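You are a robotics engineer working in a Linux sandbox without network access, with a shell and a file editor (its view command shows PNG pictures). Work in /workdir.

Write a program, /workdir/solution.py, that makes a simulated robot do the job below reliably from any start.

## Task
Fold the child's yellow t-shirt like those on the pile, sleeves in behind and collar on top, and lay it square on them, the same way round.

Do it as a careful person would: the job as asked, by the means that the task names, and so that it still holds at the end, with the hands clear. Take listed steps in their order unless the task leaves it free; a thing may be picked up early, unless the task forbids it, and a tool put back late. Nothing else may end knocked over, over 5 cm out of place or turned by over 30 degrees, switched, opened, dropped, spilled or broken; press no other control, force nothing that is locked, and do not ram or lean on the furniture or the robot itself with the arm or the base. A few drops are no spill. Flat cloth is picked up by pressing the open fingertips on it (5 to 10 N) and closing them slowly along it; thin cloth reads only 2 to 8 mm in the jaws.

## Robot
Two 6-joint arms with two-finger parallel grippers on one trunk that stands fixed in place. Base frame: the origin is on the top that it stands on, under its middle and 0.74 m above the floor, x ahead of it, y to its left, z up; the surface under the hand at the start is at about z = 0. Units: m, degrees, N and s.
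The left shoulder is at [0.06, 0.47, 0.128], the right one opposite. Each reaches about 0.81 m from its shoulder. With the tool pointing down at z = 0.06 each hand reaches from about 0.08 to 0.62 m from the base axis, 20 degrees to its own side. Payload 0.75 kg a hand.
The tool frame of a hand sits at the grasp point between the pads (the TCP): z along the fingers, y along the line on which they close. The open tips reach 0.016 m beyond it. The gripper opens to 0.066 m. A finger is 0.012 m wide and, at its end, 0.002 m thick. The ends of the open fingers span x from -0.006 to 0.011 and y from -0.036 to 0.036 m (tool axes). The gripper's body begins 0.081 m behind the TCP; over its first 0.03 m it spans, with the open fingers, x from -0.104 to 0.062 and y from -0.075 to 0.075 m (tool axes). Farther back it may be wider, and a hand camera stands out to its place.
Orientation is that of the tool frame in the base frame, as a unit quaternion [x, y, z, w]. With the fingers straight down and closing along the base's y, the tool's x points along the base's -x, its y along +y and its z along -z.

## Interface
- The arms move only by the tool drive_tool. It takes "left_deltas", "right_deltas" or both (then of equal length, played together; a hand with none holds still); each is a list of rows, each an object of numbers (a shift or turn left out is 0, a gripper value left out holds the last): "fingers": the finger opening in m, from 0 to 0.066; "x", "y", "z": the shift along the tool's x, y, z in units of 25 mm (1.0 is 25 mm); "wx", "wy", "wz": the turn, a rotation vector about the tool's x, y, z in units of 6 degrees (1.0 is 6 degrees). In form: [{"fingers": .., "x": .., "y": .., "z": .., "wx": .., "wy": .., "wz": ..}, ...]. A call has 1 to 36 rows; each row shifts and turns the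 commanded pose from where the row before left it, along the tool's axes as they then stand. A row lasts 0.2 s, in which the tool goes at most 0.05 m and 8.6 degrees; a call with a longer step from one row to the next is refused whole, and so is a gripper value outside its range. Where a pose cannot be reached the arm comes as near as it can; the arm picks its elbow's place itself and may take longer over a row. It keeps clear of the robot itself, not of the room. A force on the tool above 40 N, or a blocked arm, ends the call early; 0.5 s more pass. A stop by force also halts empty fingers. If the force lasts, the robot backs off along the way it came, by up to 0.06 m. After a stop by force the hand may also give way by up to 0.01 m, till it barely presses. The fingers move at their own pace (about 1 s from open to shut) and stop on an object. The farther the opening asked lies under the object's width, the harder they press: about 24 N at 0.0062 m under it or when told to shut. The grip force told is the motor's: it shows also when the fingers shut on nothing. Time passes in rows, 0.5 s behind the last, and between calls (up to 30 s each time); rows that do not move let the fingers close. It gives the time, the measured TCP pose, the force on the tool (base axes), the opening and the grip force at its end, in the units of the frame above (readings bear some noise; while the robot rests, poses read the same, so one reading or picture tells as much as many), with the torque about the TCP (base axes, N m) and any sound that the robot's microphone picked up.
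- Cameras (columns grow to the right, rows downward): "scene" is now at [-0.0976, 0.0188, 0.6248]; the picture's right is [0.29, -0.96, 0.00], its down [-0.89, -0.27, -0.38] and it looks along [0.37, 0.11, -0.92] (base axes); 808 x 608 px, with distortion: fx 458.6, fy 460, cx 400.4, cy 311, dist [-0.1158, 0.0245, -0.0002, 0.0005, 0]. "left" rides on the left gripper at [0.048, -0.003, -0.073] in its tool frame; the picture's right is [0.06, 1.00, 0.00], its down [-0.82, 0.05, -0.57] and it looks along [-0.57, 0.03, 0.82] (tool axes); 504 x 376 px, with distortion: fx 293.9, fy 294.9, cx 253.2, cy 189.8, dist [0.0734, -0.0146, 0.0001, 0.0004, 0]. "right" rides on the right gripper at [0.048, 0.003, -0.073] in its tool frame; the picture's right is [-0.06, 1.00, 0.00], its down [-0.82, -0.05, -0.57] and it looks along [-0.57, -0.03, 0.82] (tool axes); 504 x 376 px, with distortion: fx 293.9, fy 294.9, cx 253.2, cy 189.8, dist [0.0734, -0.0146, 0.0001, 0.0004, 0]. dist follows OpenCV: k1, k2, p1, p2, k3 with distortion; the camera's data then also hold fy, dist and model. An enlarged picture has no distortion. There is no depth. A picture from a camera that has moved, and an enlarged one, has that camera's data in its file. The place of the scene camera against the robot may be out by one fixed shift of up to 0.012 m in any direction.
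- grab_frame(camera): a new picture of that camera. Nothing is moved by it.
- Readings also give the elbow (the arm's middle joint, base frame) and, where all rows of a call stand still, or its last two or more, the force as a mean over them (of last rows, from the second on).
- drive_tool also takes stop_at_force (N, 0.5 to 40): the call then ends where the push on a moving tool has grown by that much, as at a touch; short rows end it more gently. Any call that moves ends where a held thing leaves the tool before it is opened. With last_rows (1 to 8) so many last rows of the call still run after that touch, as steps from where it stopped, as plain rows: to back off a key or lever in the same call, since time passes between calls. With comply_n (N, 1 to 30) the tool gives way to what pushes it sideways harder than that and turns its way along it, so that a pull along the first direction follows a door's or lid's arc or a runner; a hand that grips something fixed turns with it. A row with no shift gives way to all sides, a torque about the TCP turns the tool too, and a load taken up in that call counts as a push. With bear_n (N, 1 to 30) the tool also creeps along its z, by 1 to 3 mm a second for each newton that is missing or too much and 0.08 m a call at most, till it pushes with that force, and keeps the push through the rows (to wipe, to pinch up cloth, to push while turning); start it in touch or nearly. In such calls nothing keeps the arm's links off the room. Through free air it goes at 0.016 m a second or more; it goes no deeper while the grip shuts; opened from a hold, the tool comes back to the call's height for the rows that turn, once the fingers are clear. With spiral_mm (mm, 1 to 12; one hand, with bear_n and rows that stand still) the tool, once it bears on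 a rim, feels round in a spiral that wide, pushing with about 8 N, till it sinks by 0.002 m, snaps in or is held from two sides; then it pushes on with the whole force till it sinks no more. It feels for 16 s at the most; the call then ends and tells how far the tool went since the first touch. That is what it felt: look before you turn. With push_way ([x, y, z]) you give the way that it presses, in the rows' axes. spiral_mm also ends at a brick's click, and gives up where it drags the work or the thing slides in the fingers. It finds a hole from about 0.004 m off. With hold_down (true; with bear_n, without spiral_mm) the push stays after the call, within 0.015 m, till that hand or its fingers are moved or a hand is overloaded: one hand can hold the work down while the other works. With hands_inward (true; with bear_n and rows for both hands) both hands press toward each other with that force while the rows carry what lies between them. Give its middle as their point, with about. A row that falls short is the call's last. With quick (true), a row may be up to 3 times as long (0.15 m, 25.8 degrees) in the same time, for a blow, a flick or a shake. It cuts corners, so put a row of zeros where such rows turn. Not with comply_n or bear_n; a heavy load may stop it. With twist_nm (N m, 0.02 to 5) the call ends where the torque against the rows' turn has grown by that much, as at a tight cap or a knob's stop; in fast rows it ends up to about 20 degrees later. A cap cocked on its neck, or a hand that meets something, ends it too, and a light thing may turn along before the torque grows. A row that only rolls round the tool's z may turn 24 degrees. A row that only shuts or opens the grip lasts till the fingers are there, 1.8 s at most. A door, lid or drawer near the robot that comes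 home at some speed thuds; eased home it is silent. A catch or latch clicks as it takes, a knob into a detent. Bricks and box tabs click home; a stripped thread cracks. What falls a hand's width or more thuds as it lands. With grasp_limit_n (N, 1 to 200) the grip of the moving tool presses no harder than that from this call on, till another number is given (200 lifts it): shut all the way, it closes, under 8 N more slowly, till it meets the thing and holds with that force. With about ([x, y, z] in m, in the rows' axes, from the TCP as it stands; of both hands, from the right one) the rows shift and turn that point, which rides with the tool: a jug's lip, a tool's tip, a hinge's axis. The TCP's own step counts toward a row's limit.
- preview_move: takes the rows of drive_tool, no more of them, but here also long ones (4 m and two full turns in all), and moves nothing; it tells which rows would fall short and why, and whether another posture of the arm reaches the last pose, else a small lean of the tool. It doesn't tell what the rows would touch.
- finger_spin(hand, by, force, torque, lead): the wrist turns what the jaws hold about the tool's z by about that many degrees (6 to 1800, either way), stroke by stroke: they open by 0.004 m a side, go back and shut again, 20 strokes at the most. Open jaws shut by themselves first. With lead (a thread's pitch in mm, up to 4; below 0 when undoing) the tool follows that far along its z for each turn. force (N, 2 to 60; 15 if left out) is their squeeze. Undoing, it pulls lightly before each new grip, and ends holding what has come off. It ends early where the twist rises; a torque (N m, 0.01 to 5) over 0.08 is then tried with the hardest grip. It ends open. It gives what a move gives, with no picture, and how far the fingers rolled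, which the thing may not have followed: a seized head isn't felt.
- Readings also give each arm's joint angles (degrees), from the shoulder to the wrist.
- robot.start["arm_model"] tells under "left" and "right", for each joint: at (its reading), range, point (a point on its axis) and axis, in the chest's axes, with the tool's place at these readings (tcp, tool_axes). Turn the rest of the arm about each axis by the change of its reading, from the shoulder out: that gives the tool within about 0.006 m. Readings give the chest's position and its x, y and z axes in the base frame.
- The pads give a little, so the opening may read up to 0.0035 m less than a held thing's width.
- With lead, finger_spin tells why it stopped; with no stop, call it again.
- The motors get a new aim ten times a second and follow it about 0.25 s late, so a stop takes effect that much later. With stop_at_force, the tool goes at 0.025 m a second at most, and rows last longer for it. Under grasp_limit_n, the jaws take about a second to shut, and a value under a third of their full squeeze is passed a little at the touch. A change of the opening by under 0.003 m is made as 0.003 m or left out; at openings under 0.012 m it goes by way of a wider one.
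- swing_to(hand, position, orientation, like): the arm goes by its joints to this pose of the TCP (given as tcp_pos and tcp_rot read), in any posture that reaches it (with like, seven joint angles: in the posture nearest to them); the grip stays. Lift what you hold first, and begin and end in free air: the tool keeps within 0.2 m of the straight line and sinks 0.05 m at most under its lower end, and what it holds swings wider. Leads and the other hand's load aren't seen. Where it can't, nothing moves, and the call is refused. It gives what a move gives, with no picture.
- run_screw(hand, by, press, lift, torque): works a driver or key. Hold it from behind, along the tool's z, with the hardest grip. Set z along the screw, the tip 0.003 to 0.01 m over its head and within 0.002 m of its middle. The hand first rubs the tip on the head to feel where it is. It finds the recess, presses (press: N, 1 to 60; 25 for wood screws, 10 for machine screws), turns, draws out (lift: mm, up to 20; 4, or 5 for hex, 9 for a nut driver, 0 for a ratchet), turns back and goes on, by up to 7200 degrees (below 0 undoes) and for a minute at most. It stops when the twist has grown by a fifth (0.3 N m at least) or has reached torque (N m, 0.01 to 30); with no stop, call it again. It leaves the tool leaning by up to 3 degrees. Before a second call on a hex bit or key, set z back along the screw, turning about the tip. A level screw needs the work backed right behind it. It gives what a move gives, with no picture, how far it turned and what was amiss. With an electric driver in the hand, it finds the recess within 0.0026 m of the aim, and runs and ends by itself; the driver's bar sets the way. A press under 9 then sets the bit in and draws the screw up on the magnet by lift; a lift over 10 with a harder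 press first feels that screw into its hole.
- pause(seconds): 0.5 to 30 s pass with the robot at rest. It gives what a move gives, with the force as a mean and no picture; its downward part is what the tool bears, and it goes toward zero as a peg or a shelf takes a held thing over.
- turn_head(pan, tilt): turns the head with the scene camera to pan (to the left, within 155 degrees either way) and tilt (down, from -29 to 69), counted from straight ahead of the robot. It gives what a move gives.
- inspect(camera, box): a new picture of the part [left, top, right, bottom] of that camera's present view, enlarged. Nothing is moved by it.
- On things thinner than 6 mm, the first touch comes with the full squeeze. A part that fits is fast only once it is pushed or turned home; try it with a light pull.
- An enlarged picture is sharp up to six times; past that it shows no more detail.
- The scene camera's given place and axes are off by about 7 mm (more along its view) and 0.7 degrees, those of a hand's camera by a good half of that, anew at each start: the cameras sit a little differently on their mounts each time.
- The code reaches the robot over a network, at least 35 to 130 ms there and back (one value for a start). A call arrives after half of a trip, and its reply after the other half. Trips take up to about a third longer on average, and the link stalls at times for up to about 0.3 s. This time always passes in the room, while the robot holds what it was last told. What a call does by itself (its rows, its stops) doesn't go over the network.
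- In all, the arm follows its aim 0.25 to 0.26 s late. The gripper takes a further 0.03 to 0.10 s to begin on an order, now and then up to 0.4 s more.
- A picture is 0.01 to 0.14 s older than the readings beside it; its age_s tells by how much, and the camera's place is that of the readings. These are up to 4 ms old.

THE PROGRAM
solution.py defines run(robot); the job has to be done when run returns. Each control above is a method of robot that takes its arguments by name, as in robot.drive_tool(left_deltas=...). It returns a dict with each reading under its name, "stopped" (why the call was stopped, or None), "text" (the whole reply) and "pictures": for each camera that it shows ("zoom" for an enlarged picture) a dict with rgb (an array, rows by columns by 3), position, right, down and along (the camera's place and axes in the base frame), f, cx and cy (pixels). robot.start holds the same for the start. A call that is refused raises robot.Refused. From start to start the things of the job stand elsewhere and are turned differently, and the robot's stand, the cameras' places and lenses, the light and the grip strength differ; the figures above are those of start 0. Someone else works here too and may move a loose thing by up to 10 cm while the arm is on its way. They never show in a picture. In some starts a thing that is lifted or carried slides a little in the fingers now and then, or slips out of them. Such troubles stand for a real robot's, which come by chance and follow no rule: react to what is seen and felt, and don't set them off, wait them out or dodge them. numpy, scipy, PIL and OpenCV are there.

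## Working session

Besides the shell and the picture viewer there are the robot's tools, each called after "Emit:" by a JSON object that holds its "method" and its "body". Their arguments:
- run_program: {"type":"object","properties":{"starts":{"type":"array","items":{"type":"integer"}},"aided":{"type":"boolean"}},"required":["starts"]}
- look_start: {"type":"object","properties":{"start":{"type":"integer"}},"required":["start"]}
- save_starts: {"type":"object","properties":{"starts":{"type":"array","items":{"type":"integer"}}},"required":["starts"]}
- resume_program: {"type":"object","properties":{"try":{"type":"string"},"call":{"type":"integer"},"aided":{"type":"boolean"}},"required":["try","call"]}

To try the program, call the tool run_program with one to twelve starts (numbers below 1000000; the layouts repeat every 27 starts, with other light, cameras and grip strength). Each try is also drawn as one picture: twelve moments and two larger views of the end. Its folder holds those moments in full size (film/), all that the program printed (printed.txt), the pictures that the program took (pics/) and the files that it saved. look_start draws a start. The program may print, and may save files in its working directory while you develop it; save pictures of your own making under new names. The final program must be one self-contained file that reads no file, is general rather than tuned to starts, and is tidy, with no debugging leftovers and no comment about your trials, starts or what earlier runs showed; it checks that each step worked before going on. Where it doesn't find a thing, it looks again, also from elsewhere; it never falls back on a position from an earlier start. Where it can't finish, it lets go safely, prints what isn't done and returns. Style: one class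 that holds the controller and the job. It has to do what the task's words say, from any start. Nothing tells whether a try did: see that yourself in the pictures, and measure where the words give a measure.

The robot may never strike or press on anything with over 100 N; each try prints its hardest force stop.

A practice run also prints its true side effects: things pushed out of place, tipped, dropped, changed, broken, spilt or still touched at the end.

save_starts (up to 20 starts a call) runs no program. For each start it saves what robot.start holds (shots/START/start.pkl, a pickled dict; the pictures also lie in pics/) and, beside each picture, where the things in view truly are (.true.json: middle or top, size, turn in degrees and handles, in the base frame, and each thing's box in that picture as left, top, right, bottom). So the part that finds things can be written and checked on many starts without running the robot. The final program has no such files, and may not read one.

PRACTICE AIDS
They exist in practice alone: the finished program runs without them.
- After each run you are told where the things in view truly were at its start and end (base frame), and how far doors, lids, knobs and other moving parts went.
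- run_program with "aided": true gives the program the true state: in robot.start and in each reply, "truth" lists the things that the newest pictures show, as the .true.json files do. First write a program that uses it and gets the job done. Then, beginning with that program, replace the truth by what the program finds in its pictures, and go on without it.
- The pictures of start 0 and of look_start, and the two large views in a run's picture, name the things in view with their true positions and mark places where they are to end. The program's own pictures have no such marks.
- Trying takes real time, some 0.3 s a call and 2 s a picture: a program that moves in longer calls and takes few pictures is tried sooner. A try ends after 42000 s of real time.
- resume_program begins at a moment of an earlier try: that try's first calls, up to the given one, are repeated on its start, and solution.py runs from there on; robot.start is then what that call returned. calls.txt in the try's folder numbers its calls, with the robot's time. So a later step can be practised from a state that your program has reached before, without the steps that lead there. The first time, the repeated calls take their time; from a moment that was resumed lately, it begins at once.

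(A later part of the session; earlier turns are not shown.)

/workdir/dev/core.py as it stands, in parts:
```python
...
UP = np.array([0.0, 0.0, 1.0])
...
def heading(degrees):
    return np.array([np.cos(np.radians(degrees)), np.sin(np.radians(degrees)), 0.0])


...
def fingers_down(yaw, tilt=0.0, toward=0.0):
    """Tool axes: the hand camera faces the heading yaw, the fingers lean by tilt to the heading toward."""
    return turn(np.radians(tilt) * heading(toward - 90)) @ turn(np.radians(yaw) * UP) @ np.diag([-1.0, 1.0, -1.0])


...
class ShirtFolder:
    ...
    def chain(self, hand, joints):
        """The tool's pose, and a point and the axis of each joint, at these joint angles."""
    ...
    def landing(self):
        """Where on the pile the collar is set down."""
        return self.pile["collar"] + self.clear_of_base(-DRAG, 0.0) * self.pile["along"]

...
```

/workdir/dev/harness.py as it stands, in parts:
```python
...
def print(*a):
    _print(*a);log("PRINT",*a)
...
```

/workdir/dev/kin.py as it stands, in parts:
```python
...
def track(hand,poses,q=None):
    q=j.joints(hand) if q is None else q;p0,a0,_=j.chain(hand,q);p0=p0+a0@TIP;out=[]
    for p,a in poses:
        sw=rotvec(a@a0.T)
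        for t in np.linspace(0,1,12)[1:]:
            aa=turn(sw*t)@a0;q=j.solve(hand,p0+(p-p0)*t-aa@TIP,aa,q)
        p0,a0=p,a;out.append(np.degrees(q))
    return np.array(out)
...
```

```bash
cd /workdir; sed -n 330,640p dev/core.py
```

```text
        return [(start + (end - start) * part + lift * np.sin(np.pi * part), part) for part in parts]

    # ---------------------------------------------------------------- cameras

    def picture(self, camera, box=None):
        """A picture with the camera's place as the robot gives it."""
        reply = self.robot.inspect(camera=camera, box=box) if box else self.robot.grab_frame(camera=camera)
        shot = next(iter(reply["pictures"].values()))
        lens = np.array([[shot["f"], 0, shot["cx"]], [0, shot.get("fy", shot["f"]), shot["cy"]], [0, 0, 1]])
        axes = Rotation.from_matrix(np.transpose([shot["right"], shot["down"], shot["along"]])).as_matrix()
        hinges = self.chain(camera, self.joints(camera))[2] if camera in HANDS else None
        return dict(camera=camera, rgb=shot["rgb"], lens=lens, dist=np.array(shot.get("dist", np.zeros(5)), float),
                    given=(np.array(shot["position"]), axes), hinges=hinges)

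    def place(self, view):
        """The true position and axes of the camera that took the picture."""
        position, axes = view["given"]
        error = self.mount_error[view["camera"]]
        position, axes = position + axes @ error[3:], axes @ turn(error[:3])
        if view["hinges"] is None:
            return position, axes
        shift, turned = self.displacement(view["hinges"], self.joint_error[view["camera"]])
        return turned @ position + shift, turned @ axes

    def project(self, view, points):
        position, axes = self.place(view)
        local = (points - position) @ axes
        flat = local[..., :2] / np.maximum(local[..., 2:], 1e-6)
        square = np.minimum((flat ** 2).sum(-1, keepdims=True), 2.0)
        flat = flat * (1 + view["dist"][0] * square + view["dist"][1] * square ** 2)
        return flat * np.diag(view["lens"])[:2] + view["lens"][:2, 2]

    def meet(self, view, rays, height):
        """Where rays of the camera meet a level plane."""
        position, axes = self.place(view)
        rays = rays @ axes.T
        return position + rays * ((height - position[2]) / rays[:, 2:])

    def from_above(self, view, image, height):
        """The image laid out on the millimetre grid of a level plane."""
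        pixels = self.project(view, GRID + height * UP).astype(np.float32)
        return cv2.remap(image, pixels[..., 0], pixels[..., 1], cv2.INTER_LINEAR)

    def footprint(self, view, mask, *heights):
        """The grid cells that a thing covers, given its mask in a picture and the heights of its rim."""
        cells = np.all([self.from_above(view, mask.astype(np.uint8) * 255, height) > 127 for height in heights], 0)
        return grown(shrunk(cells, 1.5), 1.5)

    def close_up(self, points, margin=0.04):
        """An enlarged scene picture of the surroundings of these points."""
        corners = np.array(np.meshgrid(*zip(points.min(0) - margin * LEVEL, points.max(0) + margin))).reshape(3, -1).T
        pixels, size = self.project(self.overview, corners), self.overview["rgb"].shape[1::-1]
        box = np.r_[pixels.min(0).clip(0, size), pixels.max(0).clip(0, size)]
        return self.picture("scene", box.astype(int).tolist())

    def in_view(self, points):
        """Whether the points keep clear of the overview's border."""
        pixels = self.project(self.overview, points)
        return (pixels > 4).all() and (pixels < np.subtract(self.overview["rgb"].shape[1::-1], 5)).all()

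    def search(self, find):
        """Runs find on a new overview of the scene, turning the head elsewhere for as long as it fails."""
        for pan, tilt in HEAD_POSES[1:] + HEAD_POSES[:1]:
            self.overview = self.picture("scene")
            try:
                return find()
            except self.troubles as trouble:
                missing = trouble
            self.state = self.robot.turn_head(pan=pan, tilt=tilt)
        raise missing

    # ---------------------------------------------------------------- seeing the shirt

    @staticmethod
    def yellow(rgb):
        hue, saturation, value = cv2.split(cv2.cvtColor(cv2.GaussianBlur(rgb, (0, 0), 0.7), cv2.COLOR_RGB2HSV))
        return (hue > 14) & (hue < 36) & (saturation > 120) & (value > 40)

    def cloth(self, view, *heights):
        """The grid cells that the yellow shirt covers, with its print."""
        mask = patches(self.footprint(view, self.yellow(view["rgb"]), *heights))[0]
        return binary_fill_holes(shrunk(grown(mask, 10), 10) | mask)

    def find_shirt(self, height):
        """Finds the shirt in the overview, then takes its outline from an enlarged picture."""
        points = GRID[self.cloth(self.overview, height)] + height * UP
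        require(len(points) > 8000 and self.in_view(points), "the yellow shirt is not in sight")
        return self.cloth(self.close_up(points), height)

    def look(self, height):
        return self.search(lambda: self.find_shirt(height))

    @staticmethod
    def edge(points, along, side, first, last):
        """A point on the left (side 1) or right edge between two parts of the length, and the edge's direction."""
        across = np.cross(UP, along)
        u, v = points @ along, side * points @ across
        stations = u.min() + np.ptp(u) * np.linspace(first, last, 9)
        reach = side * np.array([v[np.abs(u - station) < 0.003].max() for station in stations])
        slope = np.polyfit(stations, reach, 1)[0]
        return stations.mean() * along + reach.mean() * across, heading(bearing(along + slope * across))

    def rectangle(self, mask, along):
        """The rectangle that a folded shirt fills, and how far cloth juts out of it."""
        left, right = (self.edge(GRID[mask], along, side, 0.2, 0.85)[0] for side in SIDES.values())
        across, middle = np.cross(UP, along), (left + right) / 2
        u, v = (GRID[mask] - middle) @ along, (GRID[mask] - middle) @ across
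        near, far, width = u.min(), u[np.abs(v) < 0.015].max(initial=0), (left - right) @ across
        return dict(along=along, across=across, length=far - near, width=width, mask=mask,
                    collar=middle + near * along, end=middle + far * along, centre=middle + (near + far) / 2 * along,
                    jut=max(np.abs(v).max() - width / 2, u.max() - far))

    def centre_line(self, mask, along, *spans):
        """Points midway between the shirt's sides, one for each span of its length."""
        return [sum(self.edge(GRID[mask], along, side, *span)[0] for side in SIDES.values()) / 2 for span in spans]

    def measure_folded(self, mask):
        """The rectangle of the shirt with its sides folded in, running midway between these."""
        along = self.shirt["along"]
        for _ in range(3):
            along = heading(bearing(sum(self.edge(GRID[mask], along, side, 0.2, 0.85)[1] for side in SIDES.values())))
        return self.rectangle(mask, along)

    @staticmethod
    def measure_open_shirt(mask):
        """How the spread shirt lies: it runs along its line of symmetry, away from the sleeves."""
        points = GRID[mask]
        centre, sample, filled = points.mean(0), points[::37], mask.astype(np.float32)

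        def symmetry(angle):
            across = heading(angle + 90)
            mirrored = sample - 2 * np.outer((sample - centre) @ across, across)
            return map_coordinates(filled, ((mirrored - GRID[0, 0]) * 1000).T[:2], order=1).mean()

        angle = max(np.arange(0, 180, 3.0), key=symmetry)
        angle = max(angle + np.arange(-3, 3, 0.2), key=symmetry)
        require(len(points) > 30000 and symmetry(angle) > 0.9, "the shirt is not seen lying spread out")
        along, across = heading(angle), heading(angle + 90)
        sleeve = points[np.argmax(np.abs((points - centre) @ across))]
        return dict(along=along * np.sign((centre - sleeve) @ along), floor=0.0, chest_up=False)

    # ---------------------------------------------------------------- seeing the pile

    def tints(self, view):
        """The picture's colours relative to the bare table's, scaled to full brightness."""
        rgb = cv2.GaussianBlur(view["rgb"], (0, 0), 1.0).astype(np.float32) + 4
        table = self.from_above(view, rgb, 0.0)[::4, ::4][GRID[::4, ::4, 0] < 0.4]
        table = table[table.min(1) > 0.6 * table.max(1) + 10]
        require(len(table) > 0, "the table is not in sight")
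        rgb = rgb / np.median(table / table.mean(1, keepdims=True), 0)
        return rgb / rgb.max(2, keepdims=True)

    def coloured(self, view):
        """The mask of what is neither grey nor the yellow shirt with its print."""
        shirt = grown(binary_fill_holes(patches(self.yellow(view["rgb"]))[0]), 3)
        if shirt.mean() < 0.004:
            shirt[:] = False
        return (self.tints(view).min(2) < 0.79) & (view["rgb"].max(2) > 45) & ~shirt

    def find_pile(self, view, top):
        """The rectangle of the folded shirts; their collar end is the one with the dark seams."""
        cells = self.footprint(view, binary_fill_holes(self.coloured(view)), RIM * top)
        for mask in patches(grown(shrunk(cells, 5), 5)):
            _, sides, angle = cv2.minAreaRect(GRID[mask][:, :2].astype(np.float32))
            if 0.11 < min(sides) and max(sides) < 0.26 and mask.sum() * 1e-6 > 0.75 * sides[0] * sides[1]:
                inner, tints = shrunk(mask, 12), self.from_above(view, self.tints(view), RIM * top)
                tint = np.median(tints[inner], 0)
                plain = inner & ~grown(inner & (np.linalg.norm(tints - tint, axis=2) > 0.2), 5)
                light = cv2.GaussianBlur(self.from_above(view, view["rgb"].max(2), RIM * top), (0, 0), 1.5)
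                seams = cv2.morphologyEx(light, cv2.MORPH_BLACKHAT, np.ones((15, 15)))[plain].astype(float) ** 2
                way = GRID[plain].mean(0) - np.average(GRID[plain], 0, seams + 1e-3)
                along = max((heading(angle + 90 * quarter) for quarter in range(4)), key=way.dot)
                require(way @ along > 0.012, "it does not show which way round the pile lies")
                return dict(self.rectangle(mask, along), top=top, tint=tint)
        raise RuntimeError("the pile of folded shirts is not in sight")

    def sight_pile(self, top):
        """Finds the pile in the overview; gives it with an enlarged picture of it."""
        points = GRID[self.find_pile(self.overview, top)["mask"]]
        require(self.in_view(points), "the pile of folded shirts is not wholly in sight")
        view = self.close_up(points)
        return self.find_pile(view, top), view

    def pile_moved(self):
        """Whether the pile's colour shows beside the place where it was measured."""
        view, pile = self.picture("scene"), self.pile
        alike = np.linalg.norm(self.tints(view) - pile["tint"], axis=2) < 0.12
        seen = self.footprint(view, self.coloured(view) & alike, RIM * pile["top"])
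        return (shrunk(seen, 3) & grown(pile["mask"], 100) & ~grown(pile["mask"], 8)).sum() > 300

    def measure_pile(self):
        """Finds the pile, and its height as that at which the scene and the hand camera see the same pattern."""
        pile, scene = self.search(lambda: self.sight_pile(0.03))
        self.move({"left": (pile["centre"] + [0.0, -0.02, 0.18], fingers_down(0, 20, 180), OPEN)}, 0.04)
        views = scene, self.picture("left")
        self.park(["left"])
        points, tints = GRID[shrunk(pile["mask"], 25)][::5], [self.tints(view) for view in views]

        def likeness(height):
            seen = [np.array([map_coordinates(plane, self.project(view, points + height * UP).T[::-1], order=1)
                              for plane in tint.transpose(2, 0, 1)]) for view, tint in zip(views, tints)]
            return np.corrcoef([(colours - colours.mean(1, keepdims=True)).ravel() for colours in seen])[0, 1]

        top = max(np.arange(0.01, 0.12, 0.001), key=likeness)
        require(likeness(top) > 0.6, "the cameras disagree about the pile")
        return self.find_pile(scene, top)

    # ---------------------------------------------------------------- calibration

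    def outline(self, view):
        """Rays to the shirt's edge in a hand camera's picture, but for where fingers hide it."""
        mask = patches(self.yellow(view["rgb"]))[0]
        if mask.mean() < 0.02:
            return np.zeros((0, 3))
        value = view["rgb"].max(2)
        hidden = grown(value < 0.55 * np.median(value[mask]), 5)
        hidden[:4] = hidden[-4:] = hidden[:, :4] = hidden[:, -4:] = True
        contours = cv2.findContours(mask.astype(np.uint8), cv2.RETR_EXTERNAL, cv2.CHAIN_APPROX_NONE)[0]
        edge = max(contours, key=len)[::6]
        rays = np.c_[cv2.undistortPoints(edge.astype(float), view["lens"], view["dist"])[:, 0], np.ones(len(edge))]
        steep = rays @ view["given"][1][2] < -0.4 * np.linalg.norm(rays, axis=1)
        return rays[steep & ~hidden[edge[:, 0, 1], edge[:, 0, 0]]]

    def fit_errors(self, scene, views):
        """Fits joint and camera errors that make all pictures agree on the shirt's edge; gives the misfit left."""
        mask = shrunk(grown(patches(self.yellow(scene["rgb"]))[0], 2), 2).astype(np.uint8)
        distance = cv2.distanceTransform(1 - mask, cv2.DIST_L2, 5) - cv2.distanceTransform(mask, cv2.DIST_L2, 5)
        pixel_size = 1.15 * scene["given"][0][2] / scene["lens"][0, 0]
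        distance = cv2.GaussianBlur(distance, (0, 0), 1.5).astype(float) * pixel_size
        outlines = [self.outline(view) for view in views]
        # The expected size of each error: an arm's joints, then its camera's turn and shift; last the scene camera.
        arm = np.r_[np.radians([1.5, 1.0, 0.01, 1.0, 3.0, 1.5, 2.0]), np.radians([0.3] * 3), [0.003] * 3]
        spread = np.r_[arm, arm, np.radians([0.5] * 3), [0.008] * 3]

        def misfit(errors):
            parts = np.split(errors * spread, [7, 13, 20, 26])
            self.joint_error = dict(left=parts[0], right=parts[2])
            self.mount_error = dict(left=parts[1], right=parts[3], scene=parts[4])
            points = np.vstack([self.meet(view, rays, FLAT_Z) for view, rays in zip(views, outlines)])
            return map_coordinates(distance, self.project(scene, points).T[::-1], order=1, mode="nearest")

        def cost(errors, reach):
            miss = misfit(errors) / reach
            return np.r_[np.sign(miss) * np.sqrt(np.log1p(miss ** 2)) * reach / 0.006, errors]

        errors = np.zeros(len(spread))
        for reach in (0.02, 0.006, 0.002):
            errors = least_squares(cost, errors, args=(reach,), max_nfev=12).x
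        return np.median(np.abs(misfit(errors)))

    def calibrate(self):
        """Shows the shirt to both hand cameras from several postures, and fits the arms' errors to that."""
        # shift from the shirt's middle (ahead, to the hand's own side, up), yaw, tilt, toward
        postures = [((0.13, 0.11, 0.10), 0, 0, 0), ((-0.03, 0.13, 0.12), 60, 0, 0), ((-0.01, 0.14, 0.15), -90, 0, 0),
                    ((0.13, 0.12, 0.06), -90, 15, -90), ((0.05, 0.06, 0.07), -90, 30, 180),
                    ((-0.06, -0.10, 0.08), -90, 35, -90), ((-0.07, -0.16, 0.05), -90, 40, -90)]
        mask = self.cloth(self.overview, FLAT_Z)
        scene, views = self.close_up(GRID[mask]), []
        for hand, side in SIDES.items():
            for shift, yaw, tilt, toward in postures:
                position = GRID[mask].mean(0) + np.multiply(shift, [1, side, 1])
                self.move({hand: (position, fingers_down(side * yaw, tilt, side * toward), OPEN)}, 0.04)
                views.append(self.picture(hand))
            self.shift([hand], 0.1 * UP, 0.035)
            self.park([hand])
        require((self.cloth(self.picture("scene"), FLAT_Z) & ~grown(mask, 3)).sum() < 300, "the shirt was moved")
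        misfit = self.fit_errors(scene, views)
        for hand in HANDS:
            self.resync(hand)
        require(misfit < 0.002, "the cameras disagree about the shirt")

    def survey(self):
        """Brings shirt and pile into one view, calibrates the arms on the shirt, and measures both."""
        self.park()
        self.state = self.robot.turn_head(pan=HEAD_POSES[0][0], tilt=HEAD_POSES[0][1])
        self.search(lambda: (self.measure_open_shirt(self.find_shirt(FLAT_Z)), self.find_pile(self.overview, 0.03)))
        self.calibrate()
        self.shirt = self.measure_open_shirt(self.look(FLAT_Z))
        self.pile = self.measure_pile()

    # ---------------------------------------------------------------- folding the sides in

    def crease(self, mask, along, out):
        """How far along out a side's crease belongs, so that the collar lies in the middle of the pile's width."""
        points = GRID[mask]
        collar = points[points @ along < (points @ along).min() + 0.01] @ out
        require(np.ptp(collar) > 0.07, "the collar is not in sight")
        return (collar.min() + collar.max() + self.pile["width"]) / 2 - CREASE_BULGE

    def overhang(self, mask, along, out):
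        """How far the cloth reaches beyond where a side's crease belongs."""
        return (GRID[mask] @ out).max() - self.crease(mask, along, out)

    def carry_sleeve(self, hand, mask, along, out):
        """Pinches the cloth that reaches farthest in the direction out, and carries it over the shirt's back."""
        yaw, way = bearing(out), heading(bearing(out - 0.27 * along))
        grip = GRID[mask][np.argmax(GRID[mask] @ way)] - 0.008 * way
        end = grip - (2 * (grip @ out - self.crease(mask, along, out)) - SLEEVE_SLACK) * out - 0.005 * along
        self.touch_down({hand: (grip, fingers_down(yaw, 40, yaw))}, 0.03, 5.0, mask, FLAT_Z)
        self.shut([hand])
        # Swinging out toward the hem turns the whole side over with the sleeve; the lean keeps the wrist bent.
        arch = self.arch(grip + 0.008 * UP, end + 0.035 * UP, 0.08, 14, 0.035 * along)
        self.follow({hand: [(point, fingers_down(yaw, 40 + 10 * part, yaw - 20 * SIDES[hand] * part), None)
                            for point, part in arch]})

    def pull_in(self, hand, mask, along, out):
        """Draws the held sleeve on till the side's crease runs straight and where it belongs."""
        for _ in range(3):
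            mask = self.cloth(self.close_up(GRID[mask]), STRIP_Z)
            require(self.overhang(mask, along, out) < 0.04, "the side did not turn over")
            point, way = self.edge(GRID[mask], along, -SIDES[hand], 0.15, 0.9)
```

```bash
cd /workdir; sed -n 640,900p dev/core.py
```

```text
            point, way = self.edge(GRID[mask], along, -SIDES[hand], 0.15, 0.9)
            flare = np.clip(way @ out, 0, 0.07)
            wide = np.clip(point @ out - self.crease(mask, along, out) - 0.085 * flare, 0, 0.02)
            if wide < 0.002 and flare < 0.012:
                return
            self.shift([hand], -1.3 * wide * out - 0.17 * flare * along, 0.008)

    def smooth_cuff(self, hand, along, out, height):
        """Lets the sleeve go and strokes its curled cuff out flat, with the fingertips at this height."""
        yaw, cuff = bearing(out), self.goal[hand][0] * LEVEL + 0.01 * along
        self.release([hand], OPEN)
        self.move({hand: (cuff + 0.07 * UP, fingers_down(yaw, 30, yaw - 10 * SIDES[hand]), None)}, 0.02)
        self.move({hand: (cuff + 0.065 * UP + 0.04 * out, None, 0.02)}, 0.02)
        self.move({hand: (cuff + 0.033 * UP + 0.034 * out, None, None)}, 0.015)
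        self.move({hand: (cuff + height * UP + 0.016 * out, None, None)}, 0.01)
        self.move({hand: (cuff + height * UP - 0.075 * out, None, None)}, 0.015)
        self.move({hand: (cuff + 0.09 * UP - 0.075 * out, fingers_down(yaw, 15, yaw), None)}, 0.025)
        self.park([hand])

    def fold_side(self, hand, stroke_height):
        """Folds in the side of the shirt that lies across from this hand."""
        mask = self.look(FLAT_Z)
        along = max((self.edge(GRID[mask], self.shirt["along"], side, 0.55, 0.92)[1] for side in SIDES.values()),
                    key=self.shirt["along"].dot)
        out = -SIDES[hand] * np.cross(UP, along)
        if self.overhang(mask, along, out) > 0.025:
            self.carry_sleeve(hand, mask, along, out)
            self.pull_in(hand, mask, along, out)
            self.smooth_cuff(hand, along, out, stroke_height)
            mask = self.look(STRIP_Z)
        require(self.overhang(mask, along, out) < 0.025, "a side of the shirt still sticks out")

    # ---------------------------------------------------------------- folding in half

    def take_hem(self, strip):
        """Pinches both corners of the hem, spreads them and draws the strip straight, away from the trunk."""
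        along, across, yaw, grips = strip["along"], strip["across"], bearing(strip["along"]), {}
        for hand, side in SIDES.items():
            corner = self.edge(GRID[strip["mask"]], along, side, 0.85, 0.95)[0]
            grip = corner + ((strip["end"] - corner) @ along - HEM_INSET) * along - SIDE_INSET * side * across
            grips[hand] = grip, fingers_down(yaw + 90 * side, 15, yaw - 90 * side)
        self.touch_down(grips, 0.036, 4.0, strip["mask"], STRIP_Z)
        self.shut(HANDS)
        draw = np.clip(0.11 - strip["collar"][0], 0.01, 0.05) * along + 0.012 * UP
        self.move({hand: (grips[hand][0] + draw + 0.008 * side * across, None, None)
                   for hand, side in SIDES.items()}, 0.015)

    def lay_hem(self, strip):
        """Carries the held hem over to its mirror image in a line square across the middle of the strip."""
        mask = self.cloth(self.close_up(GRID[strip["mask"]], 0.06), STRIP_Z)
        shoulders, waist = self.centre_line(mask, strip["along"], (0.12, 0.26), (0.43, 0.57))
        along = heading(bearing(waist - shoulders))
        across = np.cross(UP, along)
        collar = shoulders + ((GRID[mask] - shoulders) @ along).min() * along
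        middle = collar + (strip["length"] / 2 + FOLD_ALLOWANCE) * along
        apart = (self.goal["left"][0] - self.goal["right"][0]) @ across
        paths = {}
        for hand, side in SIDES.items():
            start, axes = self.goal[hand]
            end = middle - ((start - middle) @ along) * along + side * apart / 2 * across + 0.04 * UP
            paths[hand] = [(point, axes, None) for point, _ in self.arch(start, end, 0.14, 20)]
        self.follow(paths)
        self.tip_hem_over(along)

    def tip_hem_over(self, along):
        """Lets go while moving on, so that the hem's end, which stands up in the jaws, cannot fall backward."""
        self.release(HANDS, 0.014)
        self.follow({hand: [(position - part * (0.055 * along + 0.004 * UP), axes, 0.014 + 0.028 * part)
                            for part in (0.14, 0.28, 0.44, 0.62, 0.8, 1.0)]
                     for hand, (position, axes) in self.goal.items()})
        self.shift(HANDS, 0.07 * UP)
        self.park()

    def fold_in_half(self):
        longest = self.pile["length"] + 0.04
        strip = self.measure_folded(self.look(STRIP_Z))
        if strip["length"] > longest:
            self.take_hem(strip)
            self.lay_hem(strip)
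        require(self.measure_folded(self.look(PACKET_Z))["length"] < longest, "the hem has not come over")

    # ---------------------------------------------------------------- laying it on the pile

    @staticmethod
    def laying_path(collar, yaw, roll, length):
        """The hand's poses from holding the packet hanging over this place to having it laid out from there."""
        return [(collar + (length - 0.055) * np.sin(angle) ** 1.3 * heading(yaw)
                 + (0.02 + (length - 0.04) * np.cos(angle)) * UP,
                 fingers_down(yaw + roll, 35 + 30 * angle / np.pi, yaw + 180))
                for angle in np.linspace(0, np.pi / 2, 13)]

    def take_packet(self, packet):
        """Scoops the folded shirt up by the middle of its fold, till it hangs collar down."""
        along, yaw, floor = packet["along"], bearing(packet["along"]), self.shirt["floor"]
        side = 1 if self.shirt["chest_up"] else -1      # the same finger always gets the chest's side
        axes, lean = fingers_down(yaw + 90 * side, SCOOP_TILT, yaw + 180), np.radians(SCOOP_TILT)
        grip = packet["end"] + (0.004 - SCOOP_OPENING / 2 * np.cos(lean)) * along + floor * UP
        grip -= 0.003 * axes[:, 0]                      # the fingertips are not centred on the tool's axis
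        self.touch_down({"left": (grip, axes)}, SCOOP_OPENING, 3.0, packet["mask"], floor + PACKET_Z)
        start, sink = self.goal["left"][0], -SCOOP_OPENING / 2 * np.sin(lean) * UP - 0.006 * along
        self.follow({"left": [(start + sink * part, axes, SCOOP_OPENING * (1 - part))
                              for part in (0.25, 0.5, 0.72, 1.0)]})
        self.shut(["left"])
        self.follow({"left": [(grip + (0.01 + 0.21 * np.sin(angle)) * UP - (0.096 - 0.09 * np.cos(angle)) * along,
                               fingers_down(yaw + 90 * side, SCOOP_TILT * (1 - angle / np.pi * 2), yaw + 180), None)
                              for angle in np.linspace(0, np.pi / 2, 11)[1:]]})
        # If it has to go back, it is laid out again rather than lowered in a heap.
        back = self.laying_path(packet["collar"] + floor * UP, yaw, 90 * side, packet["length"])
        self.trail["left"] = back[::-1] + [(back[0][0] + 0.05 * UP, back[0][1]), self.goal["left"]]

    def clear_of_base(self, offset, margin):
        """The least offset along the pile, from this one on, at which the collar keeps clear of the arm's base."""
        base = self.chain("left", self.joints("left"))[2][0, 0] * LEVEL - self.pile["collar"]
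        beside = max(abs(base @ self.pile["across"]) - 0.06, 0.0)
        if beside > BASE_RADIUS + margin:
            return offset
        return np.clip(base @ self.pile["along"] + np.sqrt((BASE_RADIUS + margin) ** 2 - beside ** 2), offset, 0.015)

    def landing(self):
        """Where on the pile the collar is set down."""
        return self.pile["collar"] + self.clear_of_base(-DRAG, 0.0) * self.pile["along"]

    def bring_over_pile(self, length):
        """Turns the hanging shirt's chest to the pile's collar end and holds it there, wherever the pile now is."""
        lookout = np.array([0.25, 0.07, self.pile["top"] + length + 0.02])
        for _ in range(3):
            self.move({"left": (lookout, fingers_down(0), None)}, 0.03)
            self.pile = self.search(lambda: self.sight_pile(self.pile["top"]))[0]
            yaw = bearing(self.pile["along"])
            self.move({"left": (lookout + [0.02, 0.08, 0], fingers_down(min(yaw + 90, 80)), None)}, 0.03)
            self.move({"left": (self.landing() + lookout[2] * UP, fingers_down(yaw + 90, 35, yaw + 180), None)}, 0.025)
            if not self.pile_moved():
                return
        raise RuntimeError("the pile keeps moving")

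    def draw_into_place(self, along):
        """Draws the laid shirt on by its fold till it lies over the middle of the pile."""
        top = self.pile["top"]
        middle = self.pile["centre"] + (0.004 + self.clear_of_base(0.0, 0.012)) * along
        for _ in range(4):
            mask = self.cloth(self.close_up(GRID[self.pile["mask"]] + top * UP, 0.06), top + 0.006, top + 0.018)
            require(mask.sum() > 8000, "the shirt is not seen on the pile")
            short = (middle - GRID[mask].mean(0)) @ along
            if short < 0.003:
                return
            self.shift(["left"], min(short, 0.025) * along, 0.008)

    def lay_packet(self, length):
        """Sets the collar end down, lowers the rest away from it, draws the shirt into place and lets go."""
        yaw, top = bearing(self.pile["along"]) - LAYING_SKEW, self.pile["top"]
        along = heading(yaw)
        self.follow({"left": [(*pose, None) for pose in self.laying_path(self.landing() + top * UP, yaw, 90, length)]})
        self.draw_into_place(along)
        self.release(["left"], 0.03)
        self.shirt = dict(along=along, floor=top, chest_up=True)
        clear = self.goal["left"][0] + 0.035 * along + 0.015 * UP
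        self.move({"left": (clear, fingers_down(yaw + 90, 42, yaw + 180), None)}, 0.012)
        self.move({"left": (clear + 0.1 * UP, fingers_down(yaw + 90), None)}, 0.03)
        self.park(["left"])

    def view_stack(self):
        """Looks straight down on the pile with the hand's camera; gives the rectangle of the shirt on it."""
        above = self.pile["centre"] + (self.pile["top"] + 0.25) * UP
        self.move({"left": (above, fingers_down(0, 21, 180), OPEN)}, 0.04)
        mask = self.cloth(self.picture("left"), self.pile["top"] + PACKET_Z)
        self.park(["left"])
        require(mask.sum() > 8000, "the shirt is not seen on the pile")
        return self.measure_folded(mask)

    def size_gap(self, folded):
        """By how much the folded shirt differs from the pile in length and in width."""
        return np.abs([folded[extent] - self.pile[extent] - ROUNDING for extent in ("length", "width")])

    def misplacement(self):
        """How far the laid shirt's edges and heading are from the pile's, as a part of what is allowed."""
        offset = np.abs([(self.laid["centre"] - self.pile["centre"]) @ self.pile[way] for way in ("along", "across")])
        twist = np.degrees(np.arccos(min(self.laid["along"] @ self.pile["along"], 1.0)))
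        return max((offset + self.size_gap(self.laid) / 2).max() / EDGE_TOLERANCE, twist / TWIST_TOLERANCE)

    def stack(self):
        """Takes the packet from where it lies and lays it on the pile."""
        packet = self.measure_folded(self.look(self.shirt["floor"] + PACKET_Z))
        require(self.size_gap(packet).max() < 0.05, "the shirt no longer lies folded")
        self.take_packet(packet)
        self.bring_over_pile(packet["length"])
        self.lay_packet(packet["length"])
        require(not self.pile_moved(), "the pile was moved")
        self.laid = self.view_stack()
        require(self.misplacement() < RELAY_FROM, "the shirt does not lie square on the pile")

    # ---------------------------------------------------------------- the job

    def check_neatness(self):
        require(self.size_gap(self.laid).max() < EDGE_TOLERANCE, "its size differs from that of the other shirts")
        require(self.laid["jut"] < JUT_TOLERANCE, "some of its cloth sticks out")
        require(self.misplacement() < 1, "its edges are not in line with those of the other shirts")

    def attempt(self, step):
        """Does a step of the job, backing out and looking anew when it goes wrong."""
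        for tries_left in (2, 1, 0):
            try:
                return step()
            except self.troubles:
                self.back_out()
                if not tries_left:
                    raise

    def run(self):
        steps = [("finding the shirt and the pile", self.survey),
                 ("folding the left side in", lambda: self.fold_side("right", 0.018)),
                 ("folding the right side in", lambda: self.fold_side("left", 0.021)),
                 ("folding the shirt in half", self.fold_in_half),
                 ("laying it square on the pile", self.stack)]
        for index, (_, step) in enumerate(steps):
            try:
                self.attempt(step)
            except self.troubles as trouble:
                print(f"Stopped: {trouble}. Not done: {', '.join(name for name, _ in steps[index:])}.")
                return
        try:
            self.check_neatness()
            print("The shirt lies folded on the pile.")
        except RuntimeError as trouble:
            print(f"The shirt lies on the pile, but is not folded neatly: {trouble}.")


def run(robot):
    ShirtFolder(robot).run()
```

```bash
cd /workdir/dev; cat elb.py; echo ------; cat kin.py | head -60; echo ------; cat hb.py; echo -----; cat h11.py | tail -5; echo ----; cat mk.py; echo ----; cat see.sh; echo ----; cat harness.py; echo ---; cat un.py
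```

```text
from kin import *
def elbow(q): return j.chain('left',np.radians(q))[2][3,0]
print('start elbow',elbow(np.degrees(j.joints('left'))).round(3),r.start['left_elbow'])
park=(np.array([.33,.3,.24]),fingers_down(-35))
for p,yaw,t in(((.175,.394,.23),-28,17),((.169,.393,.232),-26,17),((.181,.316,.231),34,21)):
    q=track('left',[park,(np.array(p),fingers_down(yaw+90,t,yaw+180))])[-1];print('blocked',elbow(q).round(3),q.round())
piles=[(.295,.366,23),(.255,.354,-26),(.312,.305,3),(.28,.391,25),(.275,.416,-25),(.247,.363,36),(.298,.396,16),(.306,.344,22),(.237,.358,-24),(.264,.353,-30),(.279,.386,-19),(.259,.346,21),(.327,.365,0),(.277,.418,10),(.235,.42,36),(.235,.42,0),(.235,.42,-30),(.235,.36,10),(.235,.36,36),(.235,.30,36),(.235,.3,0),(.235,.3,-30)]
for x,y,yaw in piles:
    A=heading(yaw);j.pile=dict(along=A,across=np.cross(UP,A),collar=np.array([x,y+.004,0])-.086*A);o=[]
    for t in(35,45):
        L=j.landing();Q=track('left',[park,(L+.235*UP,fingers_down(yaw+90,t,yaw+180)),(L+.198*UP,fingers_down(yaw+90,t,yaw+180))])[1:]
        o.append((max(elbow(q)[1] for q in Q).round(3),Q[0][[0,1,3,4,5,6]].round().astype(int)))
    print(x,y,yaw,'r',np.linalg.norm(L[:2]-[.06,.47]).round(3),*o[0],'|',*o[1])
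print('park',elbow(track('left',[park])[0]).round(3))
------
import pickle,numpy as np
from core import *
class R: Refused=KeyError
r=R();r.start=pickle.load(open('/workdir/shots/0/start.pkl','rb'));j=ShirtFolder(r)
print(np.array(j.model['left']['range']).tolist(), j.model['left']['at'])
def track(hand,poses,q=None):
    q=j.joints(hand) if q is None else q;p0,a0,_=j.chain(hand,q);p0=p0+a0@TIP;out=[]
    for p,a in poses:
        sw=rotvec(a@a0.T)
        for t in np.linspace(0,1,12)[1:]:
            aa=turn(sw*t)@a0;q=j.solve(hand,p0+(p-p0)*t-aa@TIP,aa,q)
        p0,a0=p,a;out.append(np.degrees(q))
    return np.array(out)
if __name__=='__main__':
  for end in ([.30,.02],[.27,.02],[.30,.08],[.30,-.05],[.35,.02]):
   for yaw in(-15,0,10,20):
    along=heading(yaw);grip=np.r_[end,0]-.025*along;ax=fingers_down(yaw-90,25,yaw+180)
    P=[(np.array([.33,.3,.24]),fingers_down(-35)),(grip+.1*UP,ax),(grip,ax)]+[(grip+(0.01+0.21*np.sin(a))*UP-(0.006+0.09*(1-np.cos(a)))*along,fingers_down(yaw-90,25*(1-a/np.pi*2),yaw+180)) for a in np.linspace(0,np.pi/2,6)[1:]]
    Q=track('left',P)[1:];print(end,yaw,'min',Q.min(0).round().astype(int),'max',Q.max(0).round().astype(int))
------
class X(Dev):
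    def fold_side(s,hand,h):
        s.checkpoint('open' if hand=='right' else 'one');super().fold_side(hand,h)
    def fold_in_half(s):
        s.checkpoint('two');super().fold_in_half()
    def stack(s):
        s.checkpoint('half');super().stack()
def run(robot):
    import os
    s=X(robot);v=V[int(os.getcwd().split('start')[-1].split('_')[0])//27%len(V)];log(v);globals().update(v);s.run()
    if s.pile: s.evaluate()
-----
def run(robot):
    import os
    s=X(robot);v=V[int(os.getcwd().split('start')[-1].split('_')[0])//27%len(V)];log(v);globals().update(v);s.run()
    if s.pile: s.evaluate()
V=[dict(HEM_INSET=.013),dict(HEM_INSET=.008)]
----
"""mk.py experiment.py [checkpoint run_start ...]"""
import sys,base64,zlib,pickle
class Refused(Exception): pass
d='/workdir/dev/';st='None'
if len(sys.argv)>2:
    S={}
    for r in sys.argv[3:]:
        b=open(f'/workdir/runs/{r.replace("_","_start")}/ck_{sys.argv[2]}.pkl','rb').read();o=pickle.loads(b);o.pop('troubles',0);b=pickle.dumps(o);S[r.split('_')[1]]=base64.b64encode(zlib.compress(b)).decode()
        print('resume',r,'call',pickle.loads(b)['ncall'])
    st=repr(S)+"[__import__('os').getcwd().split('start')[-1].split('_')[0]]"
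core=open(d+'core.py').read().split('\n\ndef run(robot)')[0]
src=core+f'\nSTATE={st}\n'+open(d+'harness.py').read()+open(d+sys.argv[1]).read()
compile(src,'s','exec');open('/workdir/solution.py','w').write(src)
----
#!/bin/bash
cd /workdir; python3 dev/q.py $1 | cut -c1-200; python3 dev/rep.py $1 pack; python3 dev/rep.py $1 over
for d in runs/$1_start*; do echo -n "${d##*start}: $(grep ' shut ' $d/log.txt | sed -n 3,4p | awk '{printf "%s/",$NF}') "; done; echo
python3 - <<P
import cv2,numpy as np
a=cv2.imread('m_pack.png');b=cv2.imread('m_over.png');n=330
t=[b[i*n:(i+1)*n,j*n:(j+1)*n] for i in range(b.shape[0]//n) for j in range(4)]
t=[cv2.resize(x,(a.shape[1]//6,)*2,interpolation=cv2.INTER_AREA) for x in t];t+=[t[0]*0]*(-len(t)%6)
cv2.imwrite('m.png',np.vstack([a]+[np.hstack(t[i:i+6]) for i in range(0,len(t),6)]))
P
----

import time as _t, pickle as _p, base64 as _b, zlib as _z, sys as _s, traceback as _tb
_LOG=open("log.txt","w");_T0=_t.time();_print=print
def fmt(x):
    if isinstance(x,np.ndarray): return str((x*1e3).round().astype(int))
    if isinstance(x,(float,np.floating)): return f"{x:.4f}"
    if isinstance(x,dict) and 'mask' in x: return ' '.join(f"{k}={fmt(x[k])}" for k in('length','width','jut','collar','end','top') if k in x)+f" ang={bearing(x['along']):.1f}"
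    return str(x)
def log(*a): _LOG.write(" ".join(map(fmt,a))+"\n");_LOG.flush()
def print(*a):
    _print(*a);log("PRINT",*a)
def caller(skip):
    f=_s._getframe(2)
    while f.f_code.co_name in skip or f.f_code.co_name.startswith('<'): f=f.f_back
    return f.f_code.co_name
class Count:
    def __init__(s,r): s._r=r;s.start=r.start;s.n=0;s.Refused=r.Refused;s.last_truth=None
    def __getattr__(s,k):
        f=getattr(s._r,k)
        def g(**a):
            s.n+=1;o=f(**a)
            if o.get('truth') and a.get('camera')=='scene': s.last_truth=o['truth']
            return o
        return g
class Dev(ShirtFolder):
    def __init__(s,robot):
        r=Count(robot);s.npic=0
        if STATE:
            s.__dict__.update(_p.loads(_z.decompress(_b.b64decode(STATE))));r.n=s.ncall;s.robot=r;s.troubles=(RuntimeError,ValueError,r.Refused)
        else: super().__init__(r)
    def checkpoint(s,name):
        s.ncall=s.robot.n;d={k:v for k,v in s.__dict__.items() if k not in('robot','troubles') and not k.isupper()}
        d['state']={k:v for k,v in s.state.items() if k not in('pictures','truth')}
        d['overview']=dict(s.overview,rgb=s.overview['rgb']*0)
        _p.dump(d,open(f'ck_{name}.pkl','wb'));log('== CHECKPOINT',name,'call',s.ncall)
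    def drive(s,rows):
        n=caller(('move','follow','shift','drive'))
        try: return super().drive(rows)
        finally:
            o=s.state
            for l in o['text'].split('\n'):
                if not l.startswith(('left_','right_','time_s','chest','head','left joints','right joints','truth')): log('   >>',l[:200])
            if n not in('calibrate','park','evaluate','view_stack') or o['stopped']:
              for h in rows:
                p,R=s.pose(h)
                log(f"#{s.robot.n} {n[:9]} {h[0]} t{o['time_s']:.0f} r{_t.time()-_T0:.0f}",p,'e',p-s.goal[h][0],'F',o[h+'_ft_force'],'op',str(round(o[h+'_opening']*1e3,1)),o['stopped'] or '')
    def picture(s,camera,box=None):
        n=caller(('close_up','picture','look','search','find_shirt','sight_pile','measure_laid'))
        v=super().picture(camera,box);s.npic+=1;n={'view_stack':'evaluate'}.get(n,n);name=f"p{s.npic:02d}_{n}_{'z' if box else camera[0]}"
        cv2.imwrite(name+'.png',v['rgb'][:,:,::-1])
        _p.dump((dict(v,rgb=None),s.place(v),s.joint_error,s.mount_error),open(name+'.pkl','wb'))
        if n!='calibrate': log('   pic',name)
        return v
    def truth(s,tag,every=False):
        for t in s.robot.last_truth or []:
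            if every or 'yellow' in t['name']: log('TRUTH',tag,{k:v for k,v in t.items() if k not in('box','own_corners')})
    def measure_folded(s,z):
        r=super().measure_folded(z);P=GRID[r['mask']];u=(P-r['collar'])@r['along'];v=(P-r['collar'])@r['across']
        st=np.linspace(.03,r['length']-.015,7)
        log('OVER' if s.shirt['chest_up'] else 'FOLDED',r,'L',np.array([v[abs(u-t)<.003].max() for t in st]),'R',np.array([v[abs(u-t)<.003].min() for t in st]));s.truth('f');return r
    def clear_of_base(s,a,b):
        r=super().clear_of_base(a,b);log('CLEAR',a,float(r));return r
    def find_pile(s,v,top):
        r=super().find_pile(v,top);log('PILE',r,r['centre']);return r
    def fit_errors(s,*a):
        r=super().fit_errors(*a);log('MISFIT',r);return r
    def back_out(s):
        log('BACKOUT',_tb.format_exc().strip().split('\n')[-1],[f.name for f in _tb.extract_tb(_s.exc_info()[2])]);super().back_out()
    def evaluate(s):
        s.close_up(GRID[s.pile['mask']]+s.pile['top']*UP,.05);s.picture('scene');s.truth('end',True)
---
"""un.py run [what]: montage from the program's own pictures (unaided runs)"""
import sys,glob,json,os;sys.path.insert(0,'/workdir/dev')
from core import *;from mont import mont
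run=sys.argv[1];what=sys.argv[2] if sys.argv[2:] else 'over'
D=sorted(glob.glob(f'/workdir/runs/{run}_start*'),key=lambda d:int(d.split('start')[-1]))
def load(f):
    s=json.load(open(f[:-4]+'.json'));rgb=cv2.imread(f)[:,:,::-1].copy()
    lens=np.array([[s["f"],0,s["cx"]],[0,s.get("fy",s["f"]),s["cy"]],[0,0,1]]);ax=Rotation.from_matrix(np.transpose([s["right"],s["down"],s["along"]])).as_matrix()
    return dict(camera='scene',rgb=rgb,lens=lens,dist=np.array(s.get('dist',np.zeros(5)),float),given=(np.array(s['position']),ax),hinges=None)
j=ShirtFolder.__new__(ShirtFolder);j.mount_error=dict(scene=np.zeros(6));ims=[]
for d in D:
    n=d.split('start')[-1]
    if what=='over':
        f=sorted(glob.glob(d+'/pics/*_left.png'))[-1];v=load(f);m=j.cloth(v,.057)
        (cx,cy),sz,an=cv2.minAreaRect(GRID[m][:,:2].astype(np.float32));an=(an+45)%90-45
        A=heading(an);B=np.cross(UP,A);res=.0007;N=380;g=(N/2-np.arange(N))*res;P=np.array([cx,cy,.057])+g[:,None,None]*A+g[None,:,None]*B
        uv=j.project(v,P).astype(np.float32);im=cv2.remap(np.ascontiguousarray(v['rgb'][:,:,::-1]),uv[...,0],uv[...,1],cv2.INTER_CUBIC)
        cv2.rectangle(im,(int(N/2-.0815/res),int(N/2-.089/res)),(int(N/2+.0815/res),int(N/2+.089/res)),(255,0,0))
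        L,W=np.ptp(GRID[m]@A)*1e3,np.ptp(GRID[m]@B)*1e3;t=f"{n} {L:.0f}x{W:.0f} fill {m.sum()/L/W:.2f}";print(t,f'ang {an:.0f}')
    else:
        f=sorted(glob.glob(d+'/pics/*_zoom.png'))[int(what)];im=cv2.resize(cv2.imread(f),(400,300),interpolation=cv2.INTER_AREA);t=n
    cv2.putText(im,t,(4,16),0,.55,(255,255,255),1,cv2.LINE_AA);ims.append(im)
mont(ims,4,ims[0].shape[1],'/workdir/m_un.png')
```

```bash
cd /workdir/dev; cat > elb2.py <<'E'
from kin import *
def elbow(q): return j.chain('left',np.radians(q))[2][3,0]
park=(np.array([.33,.3,.24]),fingers_down(-35))
piles=[(.295,.366,23),(.255,.354,-26),(.312,.305,3),(.28,.391,25),(.275,.416,-25),(.247,.363,36),(.298,.396,16),(.306,.344,22),(.237,.358,-24),(.264,.353,-30),(.279,.386,-19),(.259,.346,21),(.327,.365,0),(.277,.418,10),(.235,.42,36),(.235,.42,15),(.235,.42,0),(.235,.42,-15),(.235,.42,-30),(.235,.36,10),(.235,.36,36),(.235,.30,36),(.235,.3,0),(.235,.3,-30)]
for x,y,yaw in piles:
    A=heading(yaw);j.pile=dict(along=A,across=np.cross(UP,A),collar=np.array([x,y+.004,0])-.086*A);o=[]
    for t in(35,38,41,45):
        L=j.landing();Q=track('left',[park,(L+.235*UP,fingers_down(yaw+90,t,yaw+180)),(L+.198*UP,fingers_down(yaw+90,t,yaw+180))])[1:]
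        o.append(f"{max(elbow(q)[1] for q in Q):.3f} w{Q[:,5].max():.0f}")
    print(x,y,yaw,'r',np.linalg.norm(L[:2]-[.06,.47]).round(3),' | '.join(o), elbow(Q[0]).round(3), Q[0].round())
E
python3 elb2.py; python3 elb.py | head -5
```

```text
[[-175.0, 175.0], [-104.0, 70.0], [0.0, 0.0], [2.0, 178.0], [-175.0, 175.0], [-105.0, 126.0], [-175.0, 175.0]] [39.88, 4.72, 0.0, 88.73, 0.01, 87.91, 39.68]
0.295 0.366 23 r 0.194 0.484 w111 | 0.480 w112 | 0.477 w113 | 0.474 w115 [0.048 0.474 0.433] [ 17. -14.   0. 113.  30. 115. 135.]
0.255 0.354 -26 r 0.113 0.501 w122 | 0.496 w123 | 0.492 w125 | 0.485 w126 [0.032 0.485 0.432] [ 29. -17.   0. 116.   3. 126.  94.]
0.312 0.305 3 r 0.217 0.466 w114 | 0.462 w116 | 0.458 w117 | 0.454 w119 [0.09  0.454 0.432] [ 29.  -5.   0. 103.  25. 119. 127.]
0.28 0.391 25 r 0.17 0.488 w112 | 0.484 w114 | 0.481 w115 | 0.478 w117 [0.026 0.478 0.432] [ 13. -18.   0. 116.  29. 117. 133.]
0.275 0.416 -25 r 0.121 0.484 w121 | 0.482 w123 | 0.480 w124 | 0.477 w126 [0.033 0.477 0.432] [ 15. -17.   0. 115.  -8. 126.  78.]
0.247 0.363 36 r 0.195 0.507 w104 | 0.502 w105 | 0.498 w106 | 0.492 w107 [-0.001  0.492  0.427] [ 20. -24.   0. 121.  38. 107. 150.]
0.298 0.396 16 r 0.164 0.481 w116 | 0.479 w117 | 0.476 w119 | 0.473 w121 [0.045 0.473 0.433] [ 12. -14.   0. 113.  23. 121. 123.]
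0.306 0.344 22 r 0.216 0.478 w109 | 0.475 w111 | 0.472 w112 | 0.468 w114 [0.065 0.468 0.434] [ 21. -10.   0. 109.  32. 114. 137.]
0.237 0.358 -24 r 0.115 0.502 w122 | 0.497 w123 | 0.492 w124 | 0.485 w126 [0.033 0.485 0.432] [ 30. -17.   0. 116.   5. 126.  97.]
0.264 0.353 -30 r 0.119 0.497 w122 | 0.493 w123 | 0.488 w125 | 0.482 w126 [0.038 0.482 0.433] [ 29. -16.   0. 115.  -1. 126.  89.]
0.279 0.386 -19 r 0.119 0.489 w122 | 0.486 w123 | 0.483 w125 | 0.478 w126 [0.037 0.478 0.433] [ 20. -16.   0. 115.   1. 126.  91.]
0.259 0.346 21 r 0.186 0.500 w109 | 0.495 w110 | 0.491 w111 | 0.486 w113 [0.024 0.486 0.431] [ 24. -19.   0. 117.  33. 113. 140.]
0.327 0.365 0 r 0.183 0.472 w118 | 0.469 w120 | 0.466 w122 | 0.462 w124 [0.084 0.462 0.433] [ 18.  -7.   0. 105.  16. 124. 112.]
0.277 0.418 10 r 0.138 0.479 w119 | 0.477 w121 | 0.475 w122 | 0.473 w124 [0.039 0.473 0.433] [  8. -15.   0. 114.  15. 124. 112.]
0.235 0.42 36 r 0.147 0.476 w114 | 0.473 w115 | 0.471 w117 | 0.470 w118 [0.004 0.47  0.429] [ -0. -22.   0. 120.  28. 118. 131.]
0.235 0.42 15 r 0.124 0.480 w119 | 0.478 w121 | 0.476 w122 | 0.474 w124 [0.018 0.474 0.431] [  6. -19.   0. 117.  17. 124. 115.]
0.235 0.42 0 r 0.114 0.483 w121 | 0.481 w123 | 0.479 w124 | 0.476 w126 [0.024 0.476 0.432] [ 10. -18.   0. 116.   9. 126. 102.]
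0.235 0.42 -15 r 0.11 0.487 w122 | 0.484 w124 | 0.482 w125 | 0.479 w127 [0.027 0.479 0.432] [ 15. -18.   0. 116.  -0. 127.  90.]
0.235 0.42 -30 r 0.114 0.491 w121 | 0.488 w123 | 0.486 w124 | 0.482 w126 [0.026 0.482 0.432] [ 19. -18.   0. 117.  -9. 126.  77.]
0.235 0.36 10 r 0.158 0.491 w116 | 0.487 w117 | 0.483 w118 | 0.479 w120 [0.036 0.479 0.433] [ 20. -16.   0. 115.  24. 120. 125.]
0.235 0.36 36 r 0.192 0.514 w103 | 0.509 w104 | 0.504 w105 | 0.498 w107 [-0.01   0.498  0.424] [ 22. -26.   0. 123.  39. 107. 151.]
0.235 0.3 36 r 0.247 0.507 w95 | 0.504 w95 | 0.501 w96 | 0.496 w97 [0.022 0.496 0.43 ] [ 35. -20.   0. 118.  42.  97. 160.]
0.235 0.3 0 r 0.177 0.504 w112 | 0.499 w113 | 0.493 w115 | 0.486 w116 [0.039 0.486 0.433] [ 38. -16.   0. 115.  29. 116. 133.]
0.235 0.3 -30 r 0.133 0.503 w121 | 0.497 w122 | 0.490 w123 | 0.482 w125 [0.047 0.482 0.433] [ 42. -15.   0. 113.  10. 125. 104.]
[[-175.0, 175.0], [-104.0, 70.0], [0.0, 0.0], [2.0, 178.0], [-175.0, 175.0], [-105.0, 126.0], [-175.0, 175.0]] [39.88, 4.72, 0.0, 88.73, 0.01, 87.91, 39.68]
start elbow [0.125 0.416 0.422] [0.1242, 0.4161, 0.422]
blocked [-0.024  0.522  0.417] [ 32. -30.   0. 116.   1. 111.  94.]
blocked [-0.027  0.525  0.416] [ 32. -31.   0. 117.   2. 111.  97.]
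blocked [-0.012  0.513  0.422] [ 31. -27.   0. 115.  19. 101. 157.]
```

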